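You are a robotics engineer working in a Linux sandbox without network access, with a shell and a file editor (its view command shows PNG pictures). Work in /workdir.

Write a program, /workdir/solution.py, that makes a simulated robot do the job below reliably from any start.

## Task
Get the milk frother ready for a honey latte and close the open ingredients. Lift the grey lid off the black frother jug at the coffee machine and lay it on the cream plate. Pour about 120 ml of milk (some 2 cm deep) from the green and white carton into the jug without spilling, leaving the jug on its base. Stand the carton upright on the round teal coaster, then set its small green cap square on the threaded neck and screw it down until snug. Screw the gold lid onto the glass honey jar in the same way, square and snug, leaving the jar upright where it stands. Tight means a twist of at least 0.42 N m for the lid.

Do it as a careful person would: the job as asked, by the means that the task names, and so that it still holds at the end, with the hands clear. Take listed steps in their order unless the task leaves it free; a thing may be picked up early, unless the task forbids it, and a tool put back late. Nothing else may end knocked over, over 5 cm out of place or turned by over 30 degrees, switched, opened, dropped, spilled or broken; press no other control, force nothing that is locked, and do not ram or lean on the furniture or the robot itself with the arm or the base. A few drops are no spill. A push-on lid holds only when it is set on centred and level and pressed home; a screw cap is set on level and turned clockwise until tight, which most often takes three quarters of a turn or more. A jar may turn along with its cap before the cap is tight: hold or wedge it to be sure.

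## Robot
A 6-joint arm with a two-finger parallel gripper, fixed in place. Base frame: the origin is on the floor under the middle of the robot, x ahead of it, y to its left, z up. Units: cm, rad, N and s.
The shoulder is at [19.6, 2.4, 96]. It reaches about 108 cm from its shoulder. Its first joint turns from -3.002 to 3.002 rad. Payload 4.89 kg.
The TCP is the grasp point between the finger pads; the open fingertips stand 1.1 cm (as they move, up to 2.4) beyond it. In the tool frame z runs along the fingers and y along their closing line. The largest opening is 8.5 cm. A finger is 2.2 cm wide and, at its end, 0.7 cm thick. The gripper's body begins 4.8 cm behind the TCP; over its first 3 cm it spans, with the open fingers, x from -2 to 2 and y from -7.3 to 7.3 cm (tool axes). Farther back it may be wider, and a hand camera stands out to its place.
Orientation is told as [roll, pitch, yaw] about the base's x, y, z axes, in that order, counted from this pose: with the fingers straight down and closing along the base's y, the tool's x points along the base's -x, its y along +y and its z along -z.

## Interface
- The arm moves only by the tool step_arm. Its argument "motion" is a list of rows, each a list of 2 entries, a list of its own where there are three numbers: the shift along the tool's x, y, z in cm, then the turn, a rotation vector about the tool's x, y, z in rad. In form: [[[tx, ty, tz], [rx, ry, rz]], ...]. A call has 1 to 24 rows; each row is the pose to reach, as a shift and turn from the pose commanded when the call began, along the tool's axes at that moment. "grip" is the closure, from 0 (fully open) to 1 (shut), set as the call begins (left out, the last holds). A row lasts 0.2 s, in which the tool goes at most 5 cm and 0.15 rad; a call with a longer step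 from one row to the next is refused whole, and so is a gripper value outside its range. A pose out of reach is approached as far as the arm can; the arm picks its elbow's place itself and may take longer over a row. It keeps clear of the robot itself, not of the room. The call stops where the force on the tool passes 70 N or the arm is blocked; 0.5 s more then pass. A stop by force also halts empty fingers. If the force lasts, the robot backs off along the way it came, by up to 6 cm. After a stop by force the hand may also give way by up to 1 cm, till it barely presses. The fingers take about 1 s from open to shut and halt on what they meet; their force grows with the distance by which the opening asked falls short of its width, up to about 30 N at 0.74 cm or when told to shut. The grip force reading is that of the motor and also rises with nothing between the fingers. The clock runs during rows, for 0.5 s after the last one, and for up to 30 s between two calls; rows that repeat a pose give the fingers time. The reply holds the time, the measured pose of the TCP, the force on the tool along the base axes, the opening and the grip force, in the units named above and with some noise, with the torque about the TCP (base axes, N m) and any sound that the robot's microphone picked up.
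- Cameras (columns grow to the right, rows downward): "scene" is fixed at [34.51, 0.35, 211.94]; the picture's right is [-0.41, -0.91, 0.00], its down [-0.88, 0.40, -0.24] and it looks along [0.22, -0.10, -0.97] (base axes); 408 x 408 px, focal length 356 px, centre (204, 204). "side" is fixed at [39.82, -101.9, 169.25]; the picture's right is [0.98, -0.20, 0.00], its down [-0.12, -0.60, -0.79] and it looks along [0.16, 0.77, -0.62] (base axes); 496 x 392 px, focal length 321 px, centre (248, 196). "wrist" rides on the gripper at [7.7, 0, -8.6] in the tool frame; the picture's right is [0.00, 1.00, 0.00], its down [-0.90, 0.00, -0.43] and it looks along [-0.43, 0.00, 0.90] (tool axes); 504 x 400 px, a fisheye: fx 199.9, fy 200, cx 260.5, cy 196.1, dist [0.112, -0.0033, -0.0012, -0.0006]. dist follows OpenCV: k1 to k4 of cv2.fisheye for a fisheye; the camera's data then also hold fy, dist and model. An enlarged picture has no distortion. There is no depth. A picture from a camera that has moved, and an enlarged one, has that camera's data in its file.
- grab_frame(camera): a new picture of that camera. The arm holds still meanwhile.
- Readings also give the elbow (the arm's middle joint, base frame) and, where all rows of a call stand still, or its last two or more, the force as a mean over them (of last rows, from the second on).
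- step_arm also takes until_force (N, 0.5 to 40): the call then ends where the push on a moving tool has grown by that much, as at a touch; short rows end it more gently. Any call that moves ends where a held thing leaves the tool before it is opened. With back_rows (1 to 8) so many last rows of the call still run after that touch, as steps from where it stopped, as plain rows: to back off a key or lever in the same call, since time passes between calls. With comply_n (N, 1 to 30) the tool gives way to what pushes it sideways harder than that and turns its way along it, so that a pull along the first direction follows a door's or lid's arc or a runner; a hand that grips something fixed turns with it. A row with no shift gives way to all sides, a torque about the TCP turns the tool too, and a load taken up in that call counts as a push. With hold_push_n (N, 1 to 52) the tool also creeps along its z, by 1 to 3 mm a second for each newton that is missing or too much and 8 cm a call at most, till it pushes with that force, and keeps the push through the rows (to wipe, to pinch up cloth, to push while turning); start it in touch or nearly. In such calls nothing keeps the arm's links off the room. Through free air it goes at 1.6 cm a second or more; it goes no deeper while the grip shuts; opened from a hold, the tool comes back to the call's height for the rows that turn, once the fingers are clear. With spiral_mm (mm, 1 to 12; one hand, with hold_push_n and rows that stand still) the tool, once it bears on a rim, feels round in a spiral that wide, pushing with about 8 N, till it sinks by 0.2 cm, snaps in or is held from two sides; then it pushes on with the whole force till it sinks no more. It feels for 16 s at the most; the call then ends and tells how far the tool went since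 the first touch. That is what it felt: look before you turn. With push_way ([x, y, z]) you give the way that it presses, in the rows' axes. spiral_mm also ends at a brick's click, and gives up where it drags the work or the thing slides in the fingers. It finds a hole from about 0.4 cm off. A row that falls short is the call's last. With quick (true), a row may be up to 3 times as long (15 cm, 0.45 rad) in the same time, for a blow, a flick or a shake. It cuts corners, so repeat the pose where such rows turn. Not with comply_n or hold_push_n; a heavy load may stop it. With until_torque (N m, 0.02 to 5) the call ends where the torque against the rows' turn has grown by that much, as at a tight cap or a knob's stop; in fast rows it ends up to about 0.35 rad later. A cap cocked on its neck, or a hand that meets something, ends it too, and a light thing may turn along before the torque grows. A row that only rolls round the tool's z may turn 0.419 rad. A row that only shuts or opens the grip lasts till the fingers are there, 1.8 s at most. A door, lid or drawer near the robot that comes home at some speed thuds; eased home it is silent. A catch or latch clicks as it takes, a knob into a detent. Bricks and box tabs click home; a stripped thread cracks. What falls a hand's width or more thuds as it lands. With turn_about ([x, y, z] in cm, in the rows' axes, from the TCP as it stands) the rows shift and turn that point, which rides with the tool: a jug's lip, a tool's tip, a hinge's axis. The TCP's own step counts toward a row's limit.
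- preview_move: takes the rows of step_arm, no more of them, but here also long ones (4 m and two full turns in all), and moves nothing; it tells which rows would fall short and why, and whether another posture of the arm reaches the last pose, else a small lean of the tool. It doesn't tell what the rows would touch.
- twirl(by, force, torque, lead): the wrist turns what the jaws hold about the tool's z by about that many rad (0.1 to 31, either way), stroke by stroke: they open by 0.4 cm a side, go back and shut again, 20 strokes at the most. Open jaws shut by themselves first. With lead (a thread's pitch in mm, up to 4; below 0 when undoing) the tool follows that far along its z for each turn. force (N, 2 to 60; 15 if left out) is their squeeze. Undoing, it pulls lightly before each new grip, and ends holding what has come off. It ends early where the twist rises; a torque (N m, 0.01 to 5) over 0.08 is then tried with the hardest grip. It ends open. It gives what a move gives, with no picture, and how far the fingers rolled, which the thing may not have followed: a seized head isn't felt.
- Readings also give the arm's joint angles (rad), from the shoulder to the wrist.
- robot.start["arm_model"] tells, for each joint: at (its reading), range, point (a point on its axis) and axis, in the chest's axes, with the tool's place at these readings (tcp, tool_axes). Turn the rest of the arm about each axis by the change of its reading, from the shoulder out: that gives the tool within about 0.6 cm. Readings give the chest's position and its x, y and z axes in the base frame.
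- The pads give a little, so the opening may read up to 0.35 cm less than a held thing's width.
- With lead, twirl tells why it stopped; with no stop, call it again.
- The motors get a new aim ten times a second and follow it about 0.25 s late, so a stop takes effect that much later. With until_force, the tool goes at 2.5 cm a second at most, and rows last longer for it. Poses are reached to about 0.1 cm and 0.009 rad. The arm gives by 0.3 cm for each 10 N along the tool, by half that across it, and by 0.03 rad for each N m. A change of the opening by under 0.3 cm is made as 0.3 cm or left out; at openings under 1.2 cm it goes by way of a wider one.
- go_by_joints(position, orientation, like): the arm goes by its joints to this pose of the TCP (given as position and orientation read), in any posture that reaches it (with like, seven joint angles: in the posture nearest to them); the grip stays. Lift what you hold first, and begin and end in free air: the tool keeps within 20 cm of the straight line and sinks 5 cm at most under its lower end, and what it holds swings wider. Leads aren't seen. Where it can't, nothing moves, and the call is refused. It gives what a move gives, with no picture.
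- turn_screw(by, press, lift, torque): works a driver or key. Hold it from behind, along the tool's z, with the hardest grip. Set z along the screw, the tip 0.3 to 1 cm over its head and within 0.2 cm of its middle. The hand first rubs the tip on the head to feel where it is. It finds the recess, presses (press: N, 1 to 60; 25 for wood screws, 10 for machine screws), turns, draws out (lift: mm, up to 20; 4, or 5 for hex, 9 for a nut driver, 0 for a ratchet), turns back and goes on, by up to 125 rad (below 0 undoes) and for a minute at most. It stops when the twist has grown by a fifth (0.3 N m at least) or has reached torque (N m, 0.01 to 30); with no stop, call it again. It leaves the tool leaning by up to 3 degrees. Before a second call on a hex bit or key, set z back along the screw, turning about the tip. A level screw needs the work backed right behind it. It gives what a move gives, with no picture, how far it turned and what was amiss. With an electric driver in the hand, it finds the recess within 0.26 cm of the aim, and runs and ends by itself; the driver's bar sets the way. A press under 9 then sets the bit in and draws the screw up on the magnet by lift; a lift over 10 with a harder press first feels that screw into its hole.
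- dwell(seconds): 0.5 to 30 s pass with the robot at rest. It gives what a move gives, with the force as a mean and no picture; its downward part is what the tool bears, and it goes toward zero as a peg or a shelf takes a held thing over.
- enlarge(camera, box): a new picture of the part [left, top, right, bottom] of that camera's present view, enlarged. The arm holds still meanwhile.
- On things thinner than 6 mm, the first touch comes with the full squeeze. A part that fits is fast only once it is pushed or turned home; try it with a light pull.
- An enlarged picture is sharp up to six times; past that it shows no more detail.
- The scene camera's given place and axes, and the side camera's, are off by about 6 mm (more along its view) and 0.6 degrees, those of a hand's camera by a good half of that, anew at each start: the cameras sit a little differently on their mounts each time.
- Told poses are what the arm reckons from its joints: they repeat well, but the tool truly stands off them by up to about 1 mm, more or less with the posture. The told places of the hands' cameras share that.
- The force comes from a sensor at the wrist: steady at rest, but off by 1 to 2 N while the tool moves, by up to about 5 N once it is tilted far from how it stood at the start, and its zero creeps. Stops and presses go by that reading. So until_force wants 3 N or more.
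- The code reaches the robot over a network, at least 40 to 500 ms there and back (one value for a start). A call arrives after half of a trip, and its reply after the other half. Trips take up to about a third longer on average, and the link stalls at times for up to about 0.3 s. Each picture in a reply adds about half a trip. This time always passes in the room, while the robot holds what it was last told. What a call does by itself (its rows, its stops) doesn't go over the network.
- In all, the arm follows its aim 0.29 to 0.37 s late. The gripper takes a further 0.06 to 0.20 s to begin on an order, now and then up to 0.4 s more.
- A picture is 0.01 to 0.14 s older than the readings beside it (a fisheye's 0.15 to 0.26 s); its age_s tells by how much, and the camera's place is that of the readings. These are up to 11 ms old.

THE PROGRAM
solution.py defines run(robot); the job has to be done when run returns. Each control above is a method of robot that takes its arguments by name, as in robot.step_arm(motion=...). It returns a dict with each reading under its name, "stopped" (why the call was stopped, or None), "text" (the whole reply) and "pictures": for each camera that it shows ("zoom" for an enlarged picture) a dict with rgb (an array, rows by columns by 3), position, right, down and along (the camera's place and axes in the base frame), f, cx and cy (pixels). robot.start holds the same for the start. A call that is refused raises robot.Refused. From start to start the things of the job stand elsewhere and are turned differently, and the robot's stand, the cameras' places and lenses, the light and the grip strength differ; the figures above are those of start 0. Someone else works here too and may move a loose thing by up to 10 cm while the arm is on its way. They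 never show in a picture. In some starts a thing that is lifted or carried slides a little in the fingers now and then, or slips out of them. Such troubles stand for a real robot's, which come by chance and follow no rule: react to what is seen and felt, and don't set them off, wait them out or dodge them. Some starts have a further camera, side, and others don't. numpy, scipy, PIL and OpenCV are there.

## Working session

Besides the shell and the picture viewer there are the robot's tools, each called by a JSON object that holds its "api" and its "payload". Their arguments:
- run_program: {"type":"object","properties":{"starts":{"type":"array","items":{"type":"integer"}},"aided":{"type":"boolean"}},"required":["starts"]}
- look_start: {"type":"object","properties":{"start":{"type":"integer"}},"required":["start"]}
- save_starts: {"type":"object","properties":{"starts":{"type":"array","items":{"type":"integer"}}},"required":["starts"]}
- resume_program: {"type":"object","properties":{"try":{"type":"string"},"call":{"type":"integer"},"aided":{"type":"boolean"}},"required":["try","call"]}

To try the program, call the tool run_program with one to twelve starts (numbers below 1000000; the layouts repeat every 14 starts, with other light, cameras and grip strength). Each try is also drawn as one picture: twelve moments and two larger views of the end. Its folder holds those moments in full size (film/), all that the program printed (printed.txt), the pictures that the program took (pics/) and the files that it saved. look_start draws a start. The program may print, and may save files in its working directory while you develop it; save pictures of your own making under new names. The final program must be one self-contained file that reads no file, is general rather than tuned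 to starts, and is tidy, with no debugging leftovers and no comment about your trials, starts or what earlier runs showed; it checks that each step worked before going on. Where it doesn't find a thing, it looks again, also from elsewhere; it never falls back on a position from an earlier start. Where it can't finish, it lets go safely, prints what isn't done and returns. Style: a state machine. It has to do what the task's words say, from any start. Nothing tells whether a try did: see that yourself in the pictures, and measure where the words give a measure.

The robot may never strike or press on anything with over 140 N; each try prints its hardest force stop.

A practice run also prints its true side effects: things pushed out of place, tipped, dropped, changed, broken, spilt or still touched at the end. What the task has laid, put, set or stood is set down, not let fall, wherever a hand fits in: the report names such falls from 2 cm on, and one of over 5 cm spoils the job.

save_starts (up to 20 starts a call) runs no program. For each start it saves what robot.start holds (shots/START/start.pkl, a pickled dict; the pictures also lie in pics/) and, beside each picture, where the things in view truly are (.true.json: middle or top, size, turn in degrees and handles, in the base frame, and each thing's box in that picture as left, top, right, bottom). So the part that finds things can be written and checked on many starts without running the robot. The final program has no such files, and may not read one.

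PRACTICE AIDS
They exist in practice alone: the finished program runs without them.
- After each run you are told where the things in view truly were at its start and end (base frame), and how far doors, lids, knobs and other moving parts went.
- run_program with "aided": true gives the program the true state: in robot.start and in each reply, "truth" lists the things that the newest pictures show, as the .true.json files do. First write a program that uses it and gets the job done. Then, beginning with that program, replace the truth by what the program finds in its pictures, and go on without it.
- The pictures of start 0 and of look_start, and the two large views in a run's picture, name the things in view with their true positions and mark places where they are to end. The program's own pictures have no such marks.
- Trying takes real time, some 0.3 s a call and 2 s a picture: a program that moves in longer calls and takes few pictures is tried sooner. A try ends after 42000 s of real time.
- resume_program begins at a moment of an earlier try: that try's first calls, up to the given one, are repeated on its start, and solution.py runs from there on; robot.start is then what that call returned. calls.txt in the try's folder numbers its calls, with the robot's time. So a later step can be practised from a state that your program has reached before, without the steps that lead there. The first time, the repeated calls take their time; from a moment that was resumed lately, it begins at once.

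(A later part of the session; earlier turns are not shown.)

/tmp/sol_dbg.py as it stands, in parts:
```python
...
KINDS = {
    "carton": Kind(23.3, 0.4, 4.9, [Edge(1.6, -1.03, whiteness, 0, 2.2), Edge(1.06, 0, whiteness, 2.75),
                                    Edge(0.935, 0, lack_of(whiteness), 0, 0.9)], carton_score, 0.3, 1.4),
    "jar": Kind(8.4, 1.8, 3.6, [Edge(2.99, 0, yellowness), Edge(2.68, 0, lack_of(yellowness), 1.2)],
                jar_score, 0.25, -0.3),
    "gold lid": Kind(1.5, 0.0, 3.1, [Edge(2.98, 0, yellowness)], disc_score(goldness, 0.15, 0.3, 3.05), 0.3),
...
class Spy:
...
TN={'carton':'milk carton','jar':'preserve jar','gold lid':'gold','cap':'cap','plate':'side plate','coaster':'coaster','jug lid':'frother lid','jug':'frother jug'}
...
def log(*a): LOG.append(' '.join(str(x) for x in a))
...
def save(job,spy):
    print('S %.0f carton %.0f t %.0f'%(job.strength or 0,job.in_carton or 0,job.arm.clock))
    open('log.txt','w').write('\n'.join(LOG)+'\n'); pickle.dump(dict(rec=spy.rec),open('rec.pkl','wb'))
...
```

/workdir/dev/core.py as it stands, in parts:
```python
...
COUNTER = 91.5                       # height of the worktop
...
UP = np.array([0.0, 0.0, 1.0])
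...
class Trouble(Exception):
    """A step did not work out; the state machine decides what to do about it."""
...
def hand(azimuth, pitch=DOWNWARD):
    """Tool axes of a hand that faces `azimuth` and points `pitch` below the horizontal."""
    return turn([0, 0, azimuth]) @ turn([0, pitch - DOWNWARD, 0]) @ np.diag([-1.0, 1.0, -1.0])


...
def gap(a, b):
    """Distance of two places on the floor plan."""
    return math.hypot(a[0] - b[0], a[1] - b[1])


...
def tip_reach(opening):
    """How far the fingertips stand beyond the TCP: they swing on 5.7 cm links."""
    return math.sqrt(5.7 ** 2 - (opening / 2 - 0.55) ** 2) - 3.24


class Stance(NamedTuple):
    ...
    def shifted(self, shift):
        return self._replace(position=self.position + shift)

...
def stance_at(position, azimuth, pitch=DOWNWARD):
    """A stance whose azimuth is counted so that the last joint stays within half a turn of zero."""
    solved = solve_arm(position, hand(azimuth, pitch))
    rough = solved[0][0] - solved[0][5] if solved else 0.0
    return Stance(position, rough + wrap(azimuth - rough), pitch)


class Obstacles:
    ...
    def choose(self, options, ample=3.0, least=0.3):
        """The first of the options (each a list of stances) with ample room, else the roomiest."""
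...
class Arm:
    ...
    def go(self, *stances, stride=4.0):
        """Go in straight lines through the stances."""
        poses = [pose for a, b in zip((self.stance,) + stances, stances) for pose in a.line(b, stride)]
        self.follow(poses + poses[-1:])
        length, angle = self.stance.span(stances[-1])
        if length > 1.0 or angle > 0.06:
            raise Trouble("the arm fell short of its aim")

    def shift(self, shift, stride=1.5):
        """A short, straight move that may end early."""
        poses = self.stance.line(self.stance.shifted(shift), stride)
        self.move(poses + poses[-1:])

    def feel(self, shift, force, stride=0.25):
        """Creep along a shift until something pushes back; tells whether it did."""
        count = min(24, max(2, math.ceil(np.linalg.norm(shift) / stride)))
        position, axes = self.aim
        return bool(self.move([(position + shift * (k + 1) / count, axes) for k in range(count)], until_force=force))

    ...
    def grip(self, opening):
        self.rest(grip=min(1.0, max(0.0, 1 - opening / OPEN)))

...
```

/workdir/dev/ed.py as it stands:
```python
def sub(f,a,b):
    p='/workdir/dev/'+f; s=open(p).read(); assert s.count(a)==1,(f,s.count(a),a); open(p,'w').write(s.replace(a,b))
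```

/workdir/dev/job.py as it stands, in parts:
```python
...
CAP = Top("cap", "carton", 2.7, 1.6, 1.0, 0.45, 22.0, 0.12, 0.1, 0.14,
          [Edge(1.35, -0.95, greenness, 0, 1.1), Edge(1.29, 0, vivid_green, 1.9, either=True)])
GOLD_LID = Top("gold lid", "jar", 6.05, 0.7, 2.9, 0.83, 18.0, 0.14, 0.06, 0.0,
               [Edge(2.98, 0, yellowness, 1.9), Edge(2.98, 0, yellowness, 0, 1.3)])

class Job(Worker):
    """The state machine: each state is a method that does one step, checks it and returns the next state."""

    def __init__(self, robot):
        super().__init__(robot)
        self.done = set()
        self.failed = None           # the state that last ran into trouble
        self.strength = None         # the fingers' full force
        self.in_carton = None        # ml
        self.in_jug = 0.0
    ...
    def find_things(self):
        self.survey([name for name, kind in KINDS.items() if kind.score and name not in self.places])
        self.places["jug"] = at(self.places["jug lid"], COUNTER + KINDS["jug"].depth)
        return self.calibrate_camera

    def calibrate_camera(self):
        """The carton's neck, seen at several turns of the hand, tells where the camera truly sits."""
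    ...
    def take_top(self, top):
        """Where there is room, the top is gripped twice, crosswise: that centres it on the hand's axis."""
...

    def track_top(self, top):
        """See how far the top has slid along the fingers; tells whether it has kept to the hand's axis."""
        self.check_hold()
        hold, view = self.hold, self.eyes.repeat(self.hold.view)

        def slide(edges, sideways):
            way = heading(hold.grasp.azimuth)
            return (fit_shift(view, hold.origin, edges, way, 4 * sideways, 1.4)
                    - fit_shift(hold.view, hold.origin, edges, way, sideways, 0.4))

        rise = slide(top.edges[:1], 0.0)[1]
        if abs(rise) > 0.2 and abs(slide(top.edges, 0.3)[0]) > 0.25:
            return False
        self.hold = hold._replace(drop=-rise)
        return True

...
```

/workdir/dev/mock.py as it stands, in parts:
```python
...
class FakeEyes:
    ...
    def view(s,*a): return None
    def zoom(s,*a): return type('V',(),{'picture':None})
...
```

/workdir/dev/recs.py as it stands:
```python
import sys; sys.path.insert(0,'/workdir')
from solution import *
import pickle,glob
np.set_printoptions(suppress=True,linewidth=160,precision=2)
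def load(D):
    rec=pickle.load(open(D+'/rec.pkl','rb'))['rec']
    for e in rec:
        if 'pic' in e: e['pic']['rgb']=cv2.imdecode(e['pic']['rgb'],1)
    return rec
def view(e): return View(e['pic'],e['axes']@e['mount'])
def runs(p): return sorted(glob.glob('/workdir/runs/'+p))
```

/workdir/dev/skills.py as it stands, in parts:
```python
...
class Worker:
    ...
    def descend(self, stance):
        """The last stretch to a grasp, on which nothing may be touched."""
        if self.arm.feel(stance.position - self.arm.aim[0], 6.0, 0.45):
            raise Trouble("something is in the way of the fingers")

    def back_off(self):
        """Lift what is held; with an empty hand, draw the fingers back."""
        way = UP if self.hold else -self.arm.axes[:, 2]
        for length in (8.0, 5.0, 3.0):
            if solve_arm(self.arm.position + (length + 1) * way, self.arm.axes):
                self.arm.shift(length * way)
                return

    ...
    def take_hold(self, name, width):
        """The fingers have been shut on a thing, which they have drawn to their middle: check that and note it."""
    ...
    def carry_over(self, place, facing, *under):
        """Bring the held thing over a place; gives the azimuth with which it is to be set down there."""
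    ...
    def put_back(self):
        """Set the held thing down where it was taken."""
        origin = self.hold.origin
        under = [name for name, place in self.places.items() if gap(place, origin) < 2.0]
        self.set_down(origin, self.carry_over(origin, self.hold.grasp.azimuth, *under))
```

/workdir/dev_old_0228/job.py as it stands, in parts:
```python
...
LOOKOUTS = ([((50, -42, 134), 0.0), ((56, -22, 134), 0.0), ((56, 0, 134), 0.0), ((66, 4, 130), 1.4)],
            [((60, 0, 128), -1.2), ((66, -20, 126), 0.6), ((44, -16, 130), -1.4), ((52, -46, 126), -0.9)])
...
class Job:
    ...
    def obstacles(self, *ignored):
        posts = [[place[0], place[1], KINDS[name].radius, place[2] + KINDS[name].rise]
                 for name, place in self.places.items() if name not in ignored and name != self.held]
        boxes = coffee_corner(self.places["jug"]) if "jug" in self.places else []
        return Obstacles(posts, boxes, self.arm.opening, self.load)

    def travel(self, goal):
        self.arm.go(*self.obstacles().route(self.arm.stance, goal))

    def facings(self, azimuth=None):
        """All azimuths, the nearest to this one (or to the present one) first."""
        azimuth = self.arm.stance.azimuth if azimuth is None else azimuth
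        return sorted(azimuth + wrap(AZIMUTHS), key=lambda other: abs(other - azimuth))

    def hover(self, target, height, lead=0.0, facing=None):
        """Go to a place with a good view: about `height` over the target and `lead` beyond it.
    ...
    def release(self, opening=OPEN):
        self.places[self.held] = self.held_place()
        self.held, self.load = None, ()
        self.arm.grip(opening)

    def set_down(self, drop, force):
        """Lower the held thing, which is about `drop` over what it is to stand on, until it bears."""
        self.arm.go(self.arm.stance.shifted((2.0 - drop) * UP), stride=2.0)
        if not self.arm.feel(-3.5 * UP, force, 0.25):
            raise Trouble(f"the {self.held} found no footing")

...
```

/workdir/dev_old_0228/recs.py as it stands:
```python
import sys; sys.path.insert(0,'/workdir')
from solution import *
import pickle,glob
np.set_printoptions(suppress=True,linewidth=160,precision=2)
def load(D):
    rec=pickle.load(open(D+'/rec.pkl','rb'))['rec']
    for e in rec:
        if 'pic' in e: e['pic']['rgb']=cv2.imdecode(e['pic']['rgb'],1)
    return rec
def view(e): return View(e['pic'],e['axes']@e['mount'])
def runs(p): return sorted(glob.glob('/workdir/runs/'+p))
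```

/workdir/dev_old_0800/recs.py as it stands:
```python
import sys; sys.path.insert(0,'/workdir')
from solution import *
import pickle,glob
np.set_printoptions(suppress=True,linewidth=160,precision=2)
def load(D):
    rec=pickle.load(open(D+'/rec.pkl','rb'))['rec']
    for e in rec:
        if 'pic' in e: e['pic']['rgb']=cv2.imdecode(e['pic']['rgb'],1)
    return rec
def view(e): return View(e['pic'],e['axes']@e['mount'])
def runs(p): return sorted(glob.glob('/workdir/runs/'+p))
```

```bash
cd /workdir && cat dev/cam.py dev/fit.py dev/things.py; cat dev/build.sh dev/debug.py dev/nopour.py dev/resume.py
```

```text
# ---------------------------------------------------------------- pictures

class View:
    """A picture with its camera, whose told place is corrected by `shift`; `part` is the box of an enlarged one."""

    def __init__(self, picture, shift=0.0, part=None):
        self.picture, self.shift, self.part = picture, shift, part
        self.rgb = np.asarray(picture["rgb"], np.float32) / 255
        self.axes = np.array([picture["right"], picture["down"], picture["along"]], float).T
        self.position = np.array(picture["position"], float) + shift
        self.focal = np.array([picture["f"], picture.get("fy", picture["f"])])
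        self.centre = np.array([picture["cx"], picture["cy"]])
        self.bend = picture["dist"] if picture.get("model") == "fisheye" else None

    def pixels(self, points):
        local = (np.asarray(points, float) - self.position) @ self.axes
        if self.bend is None:
            return self.centre + self.focal * local[..., :2] / np.maximum(local[..., 2:], 1e-3)
        off = np.linalg.norm(local[..., :2], axis=-1, keepdims=True) + 1e-9
        angle = np.arctan2(off, local[..., 2:])
        bent = angle * (1 + sum(k * np.minimum(angle, 1.5) ** (2 * n + 2) for n, k in enumerate(self.bend)))
        return self.centre + self.focal * bent * local[..., :2] / off

    def sample(self, points):
        """Colours (0 to 1) seen at a 2-D array of points, and where the picture shows them."""
        where = (self.pixels(points) - 0.5).astype(np.float32)
        u, v = where[..., 0], where[..., 1]
        height, width = self.rgb.shape[:2]
        shown = (u > 1) & (u < width - 2) & (v > 1) & (v < height - 2)
        if self.bend is not None:
            shown &= np.hypot(u - self.centre[0], v - self.centre[1]) < 0.48 * width
        return cv2.remap(self.rgb, u, v, cv2.INTER_LINEAR, borderMode=cv2.BORDER_REPLICATE), shown

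    def box(self, middle, radius):
        """The square of the picture that holds a ball."""
        seen = self.pixels(middle + radius * np.vstack([np.eye(3), -np.eye(3)]))
        height, width = self.rgb.shape[:2]
        half = np.clip(np.ptp(seen, axis=0).max() / 2, 20, height / 2)
        u, v = np.clip(self.pixels(middle), half, [width - half, height - half])
        return [int(u - half), int(v - half), int(u + half), int(v + half)]


class Edge(NamedTuple):
    """A level circle round a thing's axis, across which `cue` falls on the way out."""
    radius: float
    height: float                    # above the thing's reference height
    cue: Callable
    near: float = 0.0                # the arc that shows, in rad from the side next to the camera
    far: float = math.pi
    either: bool = False             # the cue may as well rise

    def spokes(self, view, centre):
        """The ways from the axis to points of the arc."""
        angles = np.linspace(-math.pi, math.pi, 72, endpoint=False) + math.pi / 72
        angles = angles[(abs(angles) >= self.near) & (abs(angles) <= self.far)]
        return np.array([heading(angle) for angle in angles + math.atan2(*(view.position - centre)[1::-1])])


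class Fit(NamedTuple):
    centre: np.ndarray
    support: float                   # share of the outline that was seen
    growth: float                    # by what part it looks too large


def edge_strength(view, centre, edge, offsets):
    """Spokes of an edge's arc, and how sharply the cue falls at each offset along each spoke."""
    spokes = edge.spokes(view, centre)
    rgb, shown = view.sample(centre + edge.height * UP + spokes[:, None] * (edge.radius + offsets)[:, None])
    fall = -ndimage.gaussian_filter1d(edge.cue(rgb), 2.0, axis=1, order=1) * shown
    return spokes, abs(fall) if edge.either else fall


def fit_outline(view, guess, edges, reach):
    """Finds a round thing within `reach` of the guess."""
    centre = np.array(guess, float)
    size = max(edge.radius for edge in edges)
    pixel = np.linalg.norm(view.position - centre) / view.focal[0]
    cell = max(size / 100, pixel / 2)

    span = np.arange(-reach, reach + cell, 2 * cell)
    shifts = np.dstack(np.meshgrid(span, span)).reshape(-1, 2)
    votes = np.zeros(len(shifts))
    for edge in edges:
        offsets = np.arange(-1.5 * reach, 1.5 * reach + cell, cell)
        spokes, strength = edge_strength(view, centre, edge, offsets)
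        strength = ndimage.maximum_filter1d(strength / (abs(strength) + 0.02), 5, axis=1)
        along = shifts @ spokes[:, :2].T
        out = along + np.sqrt(np.maximum(edge.radius ** 2 - (shifts ** 2).sum(axis=1)[:, None] + along ** 2, 0))
        index = np.clip(np.rint((out - edge.radius - offsets[0]) / cell).astype(int), 0, len(offsets) - 1)
        votes += strength[np.arange(len(spokes)), index].sum(axis=1)
    centre[:2] += shifts[votes.argmax()]

    offsets = np.arange(-12, 13) * cell
    for _ in range(3):
        found = [edge_strength(view, centre, edge, offsets) for edge in edges]
        radii = np.hstack([np.full(len(part[0]), edge.radius) for part, edge in zip(found, edges)])
        spokes, strength = np.vstack([part[0] for part in found]), np.vstack([part[1] for part in found])
        strength = np.maximum(strength, 0) * np.exp(-(offsets / (8 * cell)) ** 2)
        crest = np.maximum(strength - 0.7 * strength.max(axis=1, keepdims=True), 0) + 1e-12
        out = crest @ offsets / crest.sum(axis=1)
        clear = strength.max(axis=1) > 0.008
        model = np.c_[spokes[:, :2], radii / size]
        miss = out
        for _ in range(6):
            weight = clear / (1 + (miss / (1.5 * cell)) ** 2)
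            weighted = model.T * weight
            fit = np.linalg.solve(weighted @ model + np.diag([0.1, 0.1, 1]), weighted @ out)
            miss = out - model @ fit
        centre[:2] += fit[:2]
    support = np.mean(clear & (abs(miss) < 2 * cell) & (abs(fit[2]) < 6 * cell))
    return Fit(centre, float(support), fit[2] / size)


def fit_shift(view, guess, edges, way, sideways, upward):
    """How far a round thing stands from the guess, along a level way and upward, within these reaches."""
    ahead, up = np.meshgrid(*(np.arange(-reach, reach + 0.01, 0.025) for reach in (sideways, upward)))
    centres = guess + ahead.reshape(-1, 1, 1) * way + up.reshape(-1, 1, 1) * UP
    score = 0.0
    for edge in edges:
        spokes = edge.spokes(view, guess)
        inner, outer = (edge.cue(view.sample(centres + edge.height * UP + (edge.radius + offset) * spokes)[0])
                        for offset in (-0.035, 0.035))
        fall = abs(inner - outer) if edge.either else inner - outer
        score += (fall / (abs(fall) + 0.08)).sum(axis=1)
    best = ndimage.gaussian_filter(score.reshape(up.shape), 1.0).argmax()
    return np.array([ahead.flat[best], up.flat[best]])


def square_yaw(view, centre, half):
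    """Turn of the green, level square round `centre`, within a quarter turn."""
    yaws = np.arange(0, math.pi / 2, 0.01)
    along = np.linspace(-0.8 * half, 0.8 * half, 15)[:, None]
    score = np.zeros(len(yaws))
    for side in range(4):
        out = np.array([heading(yaw + side * math.pi / 2) for yaw in yaws])[:, None]
        for beyond in (-0.3, -0.15, 0.15, 0.3):
            rgb, _ = view.sample(centre + (half + beyond) * out + along * np.cross(UP, out))
            score -= np.sign(beyond) * ramp(greenness(rgb), 0, 0.3).mean(axis=1)
    return yaws[ndimage.gaussian_filter1d(score, 3, mode="wrap").argmax()]


def face_contrast(view, foot, azimuth, half):
    """How clearly both upright edges of a box show where they should, on the face that looks against `azimuth`."""
    beyond = np.arange(-1.2, 1.21, 0.08)
    middle = foot - half * heading(azimuth) + np.arange(1.0, 20.0, 0.25)[:, None, None] * UP
    contrasts = []
    for side in (-math.pi / 2, math.pi / 2):
        rgb, _ = view.sample(middle + (half + beyond[:, None]) * heading(azimuth + side))
        change = np.linalg.norm(ndimage.gaussian_filter1d(np.log(rgb + 0.05), 1.0, axis=1, order=1), axis=2)
        profile = np.percentile(change, 25, axis=0)
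        contrasts.append(profile[abs(beyond) < 0.4].max() / (np.median(profile) + 0.01))
    return min(contrasts)


def markings(view, points):
    """The fine pattern that a picture shows on a grid of points."""
    rgb, shown = view.sample(points)
    light = lightness(rgb)
    return (cv2.GaussianBlur(light, (0, 0), 2.0) - cv2.GaussianBlur(light, (0, 0), 8.0)) * shown


# ---------------------------------------------------------------- the things

class Kind(NamedTuple):
    """How a thing looks. Its place is the point of its axis at the height of its main outline."""
    depth: float                     # of its underside below that point
    rise: float                      # of its top over that point
    radius: float                    # of the upright cylinder that holds the thing
    edges: list
    score: Callable = None           # finds it in a picture laid on a Plan
    cell: float = 0.25
    sunk: float = 0.0                # how far that Plan lies under the point
    floor: float = COUNTER           # height of what it stands on at first

    def balls(self, place):
        """Centres and radius of balls that fill the thing."""
        size = self.radius / 2
        lowest = size - self.depth
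        heights = np.linspace(lowest, max(lowest, self.rise - size), math.ceil((self.depth + self.rise) / self.radius))
        return np.array([place + 1.1 * size * heading(k * math.pi / 3) + height * UP
                         for height in heights for k in range(6)]), size


KINDS = {
    "carton": Kind(23.3, 0.4, 4.9, [Edge(1.6, -1.03, whiteness, 0, 2.2), Edge(1.06, 0, whiteness, 2.75),
                                    Edge(0.935, 0, lack_of(whiteness), 0, 0.9)], carton_score, 0.3, 1.4),
    "jar": Kind(8.4, 1.8, 3.6, [Edge(2.99, 0, yellowness), Edge(2.68, 0, lack_of(yellowness), 1.2)],
                jar_score, 0.25, -0.3),
    "gold lid": Kind(1.5, 0.0, 3.1, [Edge(2.98, 0, yellowness)], disc_score(goldness, 0.15, 0.3, 3.05), 0.3),
    "cap": Kind(1.0, 0.1, 1.4, [Edge(1.29, 0, vivid_green, 1.7), Edge(1.35, -0.95, vivid_green, 0, 1.3)],
                disc_score(greenness, 0.08, 0.22, 1.35), 0.25, 0.1),
    "plate": Kind(1.9, 0.4, 9.5, [Edge(9.45, 0, whiteness)], plate_score, 0.5),
    "coaster": Kind(0.8, 0.0, 5.0, [Edge(4.97, 0, mint)], disc_score(tealness, 0.1, 0.3, 5.0), 0.4),
    "jug lid": Kind(0.8, 2.9, 4.6, [Edge(4.58, 0, lightness, either=True), Edge(1.22, 2.65, lack_of(lightness), 0.9)],
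                    jug_score, floor=COUNTER + 24.7),
    "jug": Kind(25.3, 0.0, 5.3, [Edge(4.45, 0, lightness, 0, 2.6), Edge(4.2, 0, lack_of(lightness), 1.0)]),
}
SURE = 0.65                          # share of an outline that has to show for a thing to count as seen


def candidates(name, views, bounds, level):
    """Likely places of a thing, as (point, score): what the two best of the views agree on."""
    kind = KINDS[name]
    plan = Plan(bounds, level - kind.sunk, kind.cell)
    scores = []
    for view in views:
        rgb, shown = view.sample(plan.points)
        rgb[~shown] = 0.25
        scores.append(kind.score(plan, rgb) * shown)
    return [(at(point, level), score) for point, score in plan.peaks(np.sort(scores, axis=0)[-2:].mean(axis=0), 0.25)]


def around(place, reach):
    return place[0] - reach, place[0] + reach, place[1] - reach, place[1] + reach


class Eyes:
    """The wrist camera."""

    def __init__(self, arm):
        self.arm = arm
        self.mount = np.zeros(3)     # how far it truly sits from its told place, in the tool's axes
        self.lens = View(arm.robot.start["pictures"]["wrist"])
        self.lens_pose = arm.position, arm.axes

    def view(self, part=None):
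        """A new picture, or an enlarged one of a part of it."""
        if part:
            picture = self.arm.robot.enlarge(camera="wrist", box=part)["pictures"]["zoom"]
        else:
            picture = self.arm.robot.grab_frame(camera="wrist")["pictures"]["wrist"]
        return View(picture, self.arm.axes @ self.mount, part)

    def zoom(self, middle, radius):
        position, axes = self.lens_pose
        in_hand = self.arm.axes.T @ (middle - self.arm.position) - self.mount
        return self.view(self.lens.box(position + axes @ in_hand, radius))

    def repeat(self, view):
        """The same picture anew, as if the hand had not moved: what it holds fast shows in the same place."""
        return View(dict(view.picture, rgb=self.view(view.part).picture["rgb"]), view.shift, view.part)

    def measure(self, guess, edges, reach=1.2):
        size = max(edge.radius for edge in edges)
        return fit_outline(self.zoom(guess, 1.1 * size + reach), guess, edges, reach)

    def calibrate(self, shots, guess, edges):
        """Sets the mount so that (picture, tool axes) taken at several turns of the hand agree on one thing."""
        mount = self.mount.copy()
        for _ in range(3):
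            views = [View(picture, axes @ mount) for picture, axes in shots]
            fits = [fit_outline(view, guess, edges, 1.4) for view in views]
            model = np.vstack([np.c_[np.eye(2), -axes[:2, :2]] for _, axes in shots])
            seen = np.hstack([fit.centre[:2] for fit in fits])
            solved = np.linalg.lstsq(model, seen, rcond=None)[0]
            mount += np.r_[solved[2:], np.mean([fit.growth * (view.position[2] - guess[2])
                                                for fit, view in zip(fits, views)])]
            guess = at(solved, guess[2])
        if min(fit.support for fit in fits) < SURE or abs(model @ solved - seen).max() > 0.12:
            raise Trouble("the views from several sides don't agree")
        self.mount = mount
        return guess


cd /workdir/dev; cat core.py cam.py vis.py fit.py things.py milk.py skills.py job.py > ../solution.py
for f in "$@"; do cat $f.py >> ../solution.py; done
cd ..; python -c "import solution" && wc -l solution.py


# ======== dev only
import pickle, traceback, inspect, time
def snapshot(job):
    snap=copy.deepcopy({a:b for a,b in job.__dict__.items() if a not in('arm','eyes','hold') and not callable(b)}); snap['mount']=job.eyes.mount.copy()
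    h=job.hold; snap['held']=job.held
    snap['hold']=h and dict(name=h.name,opening=h.opening,grasp=tuple(h.grasp),origin=h.origin.copy(),drop=h.drop,lean=h.lean,n=h.view.picture.get('n'),shift=h.view.shift,part=h.view.part)
    return snap
class Spy:
    def __init__(s, robot):
        s._r=robot; s.start=robot.start; s.Refused=robot.Refused; s.truth={}; s.rec=[]; s.state='-'; s.n=0; s.job=None; s._t(robot.start)
    def _t(s,d):
        for t in d.get('truth',[]):
            n=t['name']
            if n=='lid': n='gold' if max(t['size'])>4 else 'cap'
            s.truth[n]=t
    def __getattr__(s,name):
        f=getattr(s._r,name)
        def call(**k):
            snap=snapshot(s.job)
            d=f(**k); s.n+=1; s._t(d)
            fr=inspect.currentframe().f_back; by=[]
            while fr and len(by)<6: by.append(fr.f_code.co_name); fr=fr.f_back
            by=by[:1]+[b for b in by[1:] if b not in('zoom','follow','rest')]+['-']*3
            if by[1]=='twist' and by[2] in('grip','weight'): del by[1]
            e=dict(n=s.n,snap=snap,state=s.state,call=name,by=by,args=k,reply={a:b for a,b in d.items() if a not in('truth','pictures')},truth={n:s.truth[n] for n in TN.values() if n in s.truth})
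            if name in('grab_frame','enlarge'):
                pic=list(d['pictures'].values())[0]; pic['n']=s.n
                p=dict(pic); p['rgb']=cv2.imencode('.png',p['rgb'])[1]; e['pic']=p; a=s.job.arm; e['tcp']=a.position; e['axes']=a.axes; e['mount']=s.job.eyes.mount.copy(); e['places']={a:b.copy() for a,b in s.job.places.items()}
            s.rec.append(e); return d
        return call
TN={'carton':'milk carton','jar':'preserve jar','gold lid':'gold','cap':'cap','plate':'side plate','coaster':'coaster','jug lid':'frother lid','jug':'frother jug'}
LOG=[]
def log(*a): LOG.append(' '.join(str(x) for x in a))
def spy_on(job,spy):
    import functools
    def wrapst(n):
        f=getattr(job,n)
        @functools.wraps(f)
        def g():
            spy.state=n; t=time.process_time()
            try: return f()
            except Exception as e:
                log('  !!',n,repr(e),'@',[(x.name,x.lineno) for x in traceback.extract_tb(e.__traceback__)][1:4]); raise
            finally:
                err=' '.join('%s %.2f'%(k,gap(p,spy.truth[TN[k]]['centre'])) for k,p in job.places.items() if TN[k] in spy.truth and k!=job.held and gap(p,spy.truth[TN[k]]['centre'])>0.5)
                log(n,'call',spy.n,'t %.0f'%job.arm.clock,'cpu %.1f'%(time.process_time()-t),err)
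        setattr(job,n,g)
    for n in STATES: wrapst(n)
STATES='find_things calibrate_camera take_jug_lid lay_jug_lid check_jug_lid take_carton pour stand_carton check_carton check_milk take_cap screw_cap take_gold_lid screw_gold_lid tighten_gold_lid recover give_up withdraw'.split()
def run(robot):
    spy=Spy(robot); job=Job(spy); spy.job=job; spy_on(job,spy)
    try: job.run()
    except Exception as e: log(traceback.format_exc()); print('CRASH',repr(e))
    save(job,spy)
def save(job,spy):
    print('S %.0f carton %.0f t %.0f'%(job.strength or 0,job.in_carton or 0,job.arm.clock))
    open('log.txt','w').write('\n'.join(LOG)+'\n'); pickle.dump(dict(rec=spy.rec),open('rec.pkl','wb'))
Job.meter=lambda self,stream,tilt,wanted: (setattr(self,"in_jug",120.0),0)[1]
def tilt_for(volume): return 0.95-volume*1e-4
def milk_in_jug(view,rim): return 120.0
import pickle,sys,os,base64,numpy as np
D,n,snip=sys.argv[1],int(sys.argv[2]),sys.argv[3]
d=pickle.load(open('/workdir/runs/%s/rec.pkl'%D,'rb')); rec=d['rec']
pics=[e for e in rec if 'pic' in e and e['n']<=n]; snap=dict(places=pics[-1]['places'],mount=pics[-1]['mount'])
mv=[e for e in rec if 'pic' not in e and e['n']<=n][-1]
if 'snap' in rec[n]: snap=rec[n]['snap']
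w=[e for e in pics if e['call']=='grab_frame'][-1]; lens=dict(w['pic']); lens['rgb']=np.zeros((400,504,3),np.uint8)
import zlib
h=snap.get('hold')
if h:
    p=dict([e for e in pics if e['n']==h['n']][0]['pic']); h['pic']=p
snap.pop('held',None)
blob=base64.b64encode(zlib.compress(pickle.dumps((snap,lens,w['tcp'],w['axes'],mv['reply'])))).decode()
os.system('sh /workdir/dev/build.sh debug >/dev/null')
open('/workdir/solution.py','a').write('''
import base64,zlib
def run(robot):
    snap,lens,tcp,axes,reply=pickle.loads(zlib.decompress(base64.b64decode("%s")))
    spy=Spy(robot); spy.n=%d; spy.start=dict(reply,pictures={'wrist':lens}); job=Job(spy); spy.job=job; spy_on(job,spy)
    job.eyes.lens_pose=tcp,axes; job.eyes.mount=snap.pop('mount'); h=snap.pop('hold'); job.__dict__.update(snap)
    if h:
        h['pic']['rgb']=cv2.imdecode(h['pic']['rgb'],1)
        job.hold=Hold(h['name'],h['opening'],Stance(*h['grasp']),h['origin'],View(h['pic'],h['shift'],h['part']),h['drop'],h['lean'])
    try: experiment(job,job.arm,spy)
    except Exception as e: log(traceback.format_exc()); print(traceback.format_exc()[-400:])
    save(job,spy)
'''%(blob,n)+open(snip).read())
```

```bash
cd /workdir && ls runs/030_start79 runs/030_start79/film; cat dev/tile.py; cat runs/030_start84/printed.txt; cat dev/vis.py
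```

```text
runs/030_start79:
calls.txt
film
film.png
pics
printed.txt
solution.py

runs/030_start79/film:
00_0s.png
01_25s.png
02_45s.png
03_72s.png
04_89s.png
05_115s.png
06_138s.png
07_174s.png
08_208s.png
09_260s.png
10_310s.png
11_366s.png
import cv2,numpy as np,sys
# usage: tile.py cols size files...
cols=int(sys.argv[1]); S=int(sys.argv[2]); ims=[]
for f in sys.argv[3:]:
    im=cv2.imread(f)
    if im is None: continue
    k=S/max(im.shape[:2]); im=cv2.resize(im,None,fx=k,fy=k,interpolation=cv2.INTER_AREA if k<1 else cv2.INTER_CUBIC)
    c=np.zeros((S,S,3),np.uint8); c[:im.shape[0],:im.shape[1]]=im[:S,:S]
    p=f.split('/'); cv2.putText(c,(p[-3][:14]+' ' if len(p)>2 else '')+p[-1][:-4],(3,14),0,0.45,(0,0,255),1); ims.append(c)
while len(ims)%cols: ims.append(np.zeros_like(ims[0]))
cv2.imwrite('/workdir/dev/m.png',np.vstack([np.hstack(ims[i:i+cols]) for i in range(0,len(ims),cols)]))
screw_cap: the cap had slid sideways in the fingers
screw_cap: the arm was stopped in row 17: the held thing left the tool; the commanded pose is now the measured one
screw_cap: the cap doesn't go over the neck
screw_cap: the cap doesn't go over the neck
screw_cap: the cap doesn't go over the neck
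Not done: screw the cap onto the carton; screw the gold lid tight onto the jar. The jug holds 111 ml, and the gold lid took 0.00 N m.
def greenness(rgb):
    return (rgb[..., 1] - np.maximum(rgb[..., 0], rgb[..., 2])) / (rgb[..., 1] + 0.08)


def tealness(rgb):
    return (np.minimum(rgb[..., 1], rgb[..., 2]) - rgb[..., 0]) / (rgb.max(axis=-1) + 0.08)


def goldness(rgb):
    red, green, blue = np.moveaxis(rgb, -1, 0)
    return (green - blue - 1.5 * np.maximum(abs(red - 1.12 * green) - 0.12 * green, 0)) / (red + 0.08)


def redness(rgb):
    return (rgb[..., 0] - rgb[..., 1:].max(axis=-1)) / (rgb[..., 0] + 0.08)


def whiteness(rgb):
    return rgb.min(axis=-1)


def lightness(rgb):
    return 0.5 * np.log(rgb.mean(axis=-1) + 0.05)


def yellowness(rgb):
    return rgb[..., :2].min(axis=-1)


def vivid_green(rgb):
    return 2 * (rgb[..., 1] - np.maximum(rgb[..., 0], rgb[..., 2]))


def mint(rgb):
    return tealness(rgb) + lightness(rgb)


def lack_of(cue):
    return lambda rgb: -cue(rgb)


def ramp(value, low, high):
    return np.clip((value - low) / (high - low), 0, 1)


class Plan:
    """A level patch of the room, as a grid on which pictures are laid."""

    def __init__(self, bounds, height, cell):
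        self.cell = cell
        x, y = np.meshgrid(np.arange(bounds[0], bounds[1], cell), np.arange(bounds[2], bounds[3], cell),
                           indexing="ij")
        self.points = np.dstack([x, y, np.full(x.shape, height)])

    def offsets(self, reach):
        span = np.arange(-math.ceil(reach / self.cell), math.ceil(reach / self.cell) + 1) * self.cell
        return np.meshgrid(span, span, indexing="ij")

    def ring_mean(self, values, inner, outer):
        radius = np.hypot(*self.offsets(outer))
        ring = ((radius >= inner) & (radius <= outer)).astype(np.float32)
        return cv2.filter2D(values.astype(np.float32), -1, ring / ring.sum(), borderType=cv2.BORDER_REPLICATE)

    def circle_score(self, values, radius, faint):
        """How well the edges run along a circle of this radius round each cell (0 to 1)."""
        smooth = ndimage.gaussian_filter(values, 0.8)
        edge = np.gradient(smooth, axis=0) + 1j * np.gradient(smooth, axis=1)
        way = edge ** 2 / (abs(edge) ** 2 + faint ** 2)
        x, y = self.offsets(radius + 3 * self.cell)
        ring = np.exp(-((np.hypot(x, y) - radius) / self.cell) ** 2)
        wanted = np.exp(2j * np.arctan2(y, x)) * ring / ring.sum()
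        return sum(cv2.filter2D(part(way).astype(np.float32), -1, part(wanted).astype(np.float32),
                                borderType=cv2.BORDER_CONSTANT) for part in (np.real, np.imag))

    def peaks(self, score, least, count=3):
        """The best separate places of a score, as (point, score)."""
        found = []
        score = score.copy()
        while len(found) < count and score.max() > least:
            cell = np.unravel_index(score.argmax(), score.shape)
            found.append((self.points[cell].copy(), float(score[cell])))
            score[np.linalg.norm(self.points - self.points[cell], axis=2) < 4] = -1
        return found


def disc_score(cue, low, high, radius):
    """Score of a plain disc that stands out from what lies round it."""
    def score(plan, rgb):
        like = ramp(cue(rgb), low, high)
        return plan.ring_mean(like, 0, 0.9 * radius) - plan.ring_mean(like, 1.1 * radius + 0.5, 1.3 * radius + 1.5)
    return score


def plate_score(plan, rgb):
    white = whiteness(rgb)
    like = ramp(white / max(np.percentile(white, 98), 0.6), 0.7, 0.9)
    contrast = plan.ring_mean(like, 6.5, 9.0) - plan.ring_mean(like, 10.0, 11.5)
    return 0.5 * contrast + 0.7 * plan.circle_score(lightness(rgb), 9.4, 0.02)


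def carton_score(plan, rgb):
    green = ramp(greenness(rgb), 0.05, 0.2)
    return np.minimum(plan.ring_mean(green, 2.2, 3.2), 1 - plan.ring_mean(green, 0, 1.5)) \
        - 0.7 * plan.ring_mean(green, 5.2, 6.2)


def jar_score(plan, rgb):
    honey = plan.ring_mean(ramp(redness(rgb), 0.1, 0.35), 0, 2.2)
    collar = yellowness(rgb)
    ring = ramp(plan.ring_mean(collar, 2.45, 2.95) - plan.ring_mean(collar, 1.5, 2.2), 0, 0.3)
    return np.sqrt(np.maximum(honey, 0) * ring)


def jug_score(plan, rgb):
    light = lightness(rgb)
    dark = 1 - ramp(plan.ring_mean(rgb.max(axis=-1), 0, 4.0), 0.6, 0.85)
    contrast = plan.ring_mean(light, 3.0, 4.2) - plan.ring_mean(light, 4.9, 5.6)
    return plan.circle_score(light, 4.55, 0.012) * dark + 0.6 * np.clip(contrast, -0.25, 0.15)
```

```bash
cd /workdir && python -c "
import cv2
im=cv2.imread('runs/030_start79/film.png'); print(im.shape)
"; cat dev/t41.py; grep -c . runs/030_start*/printed.txt; tail -qn1 runs/030_start*/printed.txt
```

```text
(1000, 1280, 3)
# set-on attempts: apparent entry, true offset in the tool frame, torque direction
from recs import *
for D in sum((runs(p) for p in sys.argv[1:]),[]):
    rec=pickle.load(open(D+'/rec.pkl','rb'))['rec']
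    for i,e in enumerate(rec):
        if e['by'][1:3]==['feel','set_on'] and i+3<len(rec) and 'pic' in rec[i+2] and rec[i+3]['snap']['hold']:
            top,k,v=(CAP,'cap','milk carton') if e['state']=='screw_cap' else (GOLD_LID,'gold','preserve jar')
            p=rec[i+2]; h=rec[i+3]['snap']['hold']; hold=Hold(h['name'],h['opening'],Stance(*h['grasp']),h['origin'],None,h['drop'],h['lean'])
            place=p['tcp']+p['axes']@hold.in_hand(hold.origin); ves=p['places'][top.vessel]
            app=ves[2]+top.mouth-place[2]; c,t=p['truth'].get(k),p['truth'][v]
            r0,r1=e['reply'],rec[i+1]['reply']; f=np.subtract(r1['wrist_force'],r0['wrist_force']); tq=np.subtract(r1['torque'],r0['torque'])
            side=np.cross(UP,100*tq+(top.grasp+KINDS[top.name].depth)*np.cross(UP,f))/max(f[2],1)
            if app<0.5*top.entry or abs(h['drop'])>0.15 or '-v' in sys.argv:
                print(D[-11:],k,e['n'],'app %.2f drop %.2f'%(app,h['drop']),'true z',c['centre'][2],'off(tool)',(p['axes'].T@np.r_[np.subtract(t['centre'][:2],c['centre'][:2]),0])[:2].round(2),'side',(p['axes'].T@side)[:2].round(1),'F',f.round(1))
            else: print('%s %s %.2f'%(D[-2:],k[0],app),end='; ')
runs/030_start79/printed.txt:1
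runs/030_start80/printed.txt:1
runs/030_start81/printed.txt:1
runs/030_start82/printed.txt:1
runs/030_start83/printed.txt:1
runs/030_start84/printed.txt:6
runs/030_start85/printed.txt:2
runs/030_start86/printed.txt:1
runs/030_start87/printed.txt:1
runs/030_start88/printed.txt:1
runs/030_start89/printed.txt:1
runs/030_start90/printed.txt:1
Done. The jug holds 125 ml, and the gold lid took 0.57 N m.
Done. The jug holds 111 ml, and the gold lid took 0.54 N m.
Done. The jug holds 103 ml, and the gold lid took 0.58 N m.
Done. The jug holds 117 ml, and the gold lid took 0.53 N m.
Done. The jug holds 118 ml, and the gold lid took 0.57 N m.
Not done: screw the cap onto the carton; screw the gold lid tight onto the jar. The jug holds 111 ml, and the gold lid took 0.00 N m.
Done. The jug holds 117 ml, and the gold lid took 0.54 N m.
Done. The jug holds 113 ml, and the gold lid took 0.54 N m.
Done. The jug holds 120 ml, and the gold lid took 0.59 N m.
Done. The jug holds 118 ml, and the gold lid took 0.53 N m.
Done. The jug holds 123 ml, and the gold lid took 0.55 N m.
Done. The jug holds 111 ml, and the gold lid took 0.55 N m.
```

View /workdir/runs/030_start85/film.png

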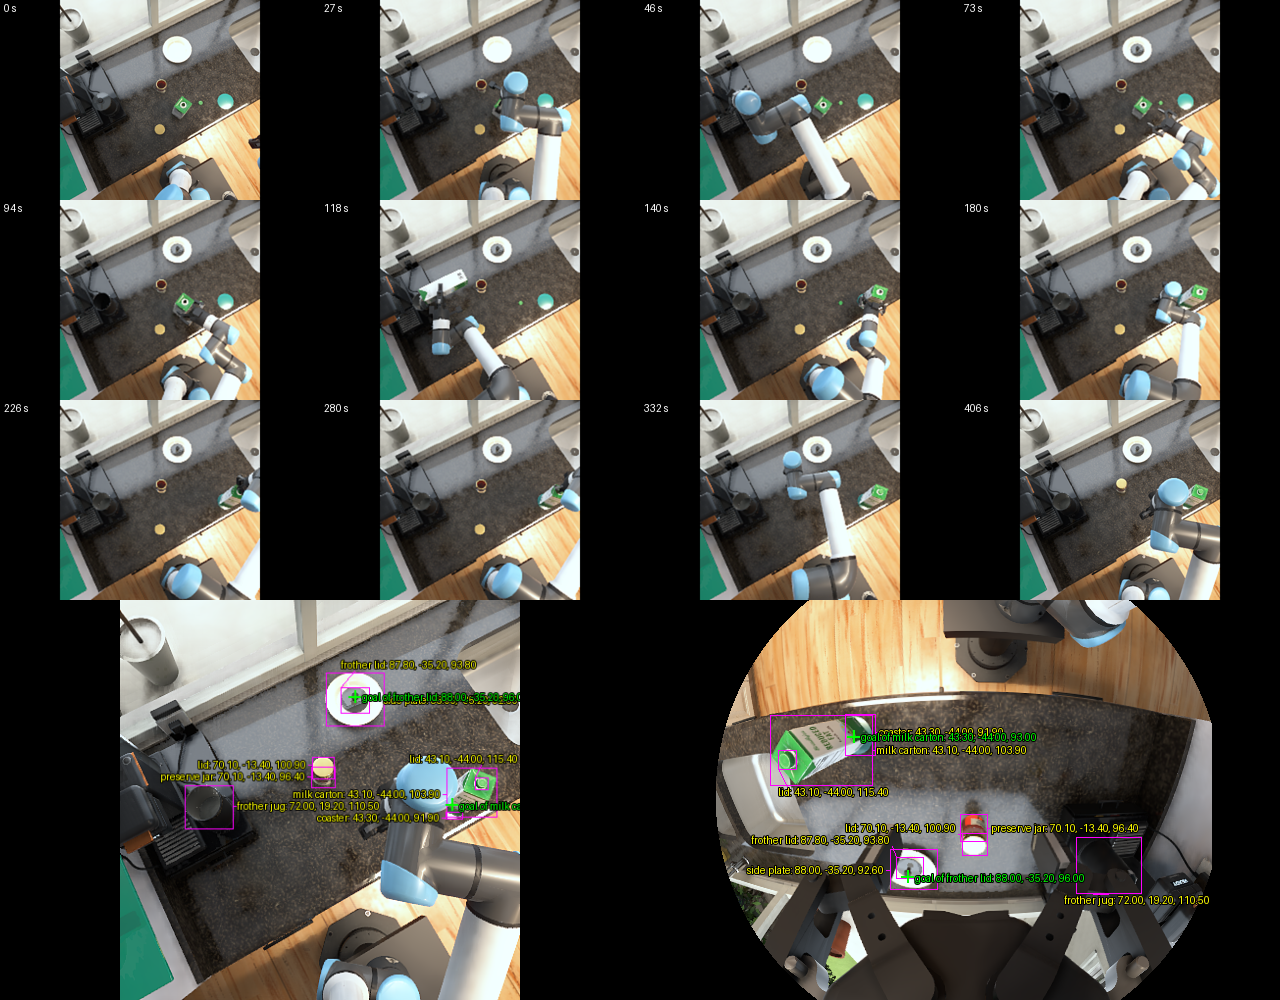

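```bash
cd /workdir && cp -r dev dev_old_0950 && cd dev && cat ed.py && python - <<'EOF'
from ed import sub
sub('job.py','''    def track_top(self, top):
''','''    def turn_over(self, top):
        """Lay the top on a free spot and give it two quarter turns; in between, it stands on its edge."""
        depth = KINDS[top.name].depth
        spots = sorted((np.array([x, y, COUNTER]) for x in range(46, 75, 7) for y in range(-50, 0, 7)),
                       key=lambda spot: gap(spot, self.arm.position))
        options = {tuple(spot): None for spot in spots}
        for spot in spots:
            with contextlib.suppress(Trouble):
                stances = self.obstacles().choose((quarter_turns(top, spot, azimuth) for azimuth in self.facings()), least=2.0)
                break
        else:
            raise Trouble("no room")
        place = spot + depth * UP
        self.set_down(place, self.carry_over(place, stances[0].azimuth))
        self.travel(stances[0].shifted(5 * UP))
        for grasp, lifted, swung, rest in (stances[:4], stances[4:]):
            self.arm.go(grasp.shifted(UP), stride=2.0)
            self.descend(grasp)
            self.arm.grip(0.0)
            self.take_hold(top.name, top.width)
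            self.arm.go(lifted, swung, rest.shifted(1.2 * UP), stride=1.5)
            self.arm.feel(-2.2 * UP, 4.0, 0.15)
            self.release(1.5)
            self.places[top.name] = place.copy()
            self.arm.shift(UP)
        self.back_off()

    def track_top(self, top):
''')
sub('job.py','''class Job(Worker):
''','''def quarter_turns(top, spot, azimuth):
    """Stances (grasp, lifted, swung, rest) that stand a top on its edge, and four more that lay it on its far face."""
    flat, edge = KINDS[top.name].depth / 2, top.width / 2
    ahead, back = math.pi / 4, 3 * math.pi / 4
    corner = np.array([1.1, 0.0, tip_reach(top.width)])
    stances = []
    for start, end, beyond, over in ((flat, edge, 0.2, flat - 0.25), (edge, flat, 0.7, 1.1)):
        middle = corner + hand(0, ahead).T @ [beyond, 0, over]
        stances += [stance_at(spot + height * UP - hand(azimuth, pitch) @ middle, azimuth, pitch)
                    for height, pitch in ((start, ahead), (edge + 2.5, ahead), (edge + 2.5, back), (end, back))]
    return stances


class Job(Worker):
''')
EOF
cat > flip.py <<'EOF'


def flip_test(job):
    job.find_things(); job.calibrate_camera(); job.strength=30
    def tr(n): 
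        t=job.arm.robot.truth.get(TN[n]); return t and (t['centre'],t['size'],t.get('turn'))
    for top in (CAP,GOLD_LID):
        job.arm.robot.state='up '+top.name
        job.take_top(top); job.turn_over(top)
        job.arm.robot.state='look '+top.name
        for h in (20,6):
            job.hover(job.places[top.name],h); job.eyes.view(); job.eyes.zoom(job.places[top.name],1.1*top.width/2+1.5)
        print(top.name,job.places[top.name].round(1),tr(top.name))
    job.arm.robot.state='survey'
    for position, azimuth in LOOKOUTS[0]:
        job.travel(stance_at(np.array(position, float), azimuth)); job.eyes.view()
    for top in (CAP,GOLD_LID):
        job.arm.robot.state='down '+top.name
        job.take_top(top); job.turn_over(top)
        job.arm.robot.state='again '+top.name
        job.take_top(top); job.put_back()
        print(top.name,'back',tr(top.name))
def run(robot):
    spy=Spy(robot); job=Job(spy); spy.job=job
    try: flip_test(job)
    except Exception as e: log(traceback.format_exc()); print('CRASH',spy.state,repr(e))
    save(job,spy)
EOF
sh build.sh debug flip
```

```text
def sub(f,a,b):
    p='/workdir/dev/'+f; s=open(p).read(); assert s.count(a)==1,(f,s.count(a),a); open(p,'w').write(s.replace(a,b))
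1681 solution.py
```

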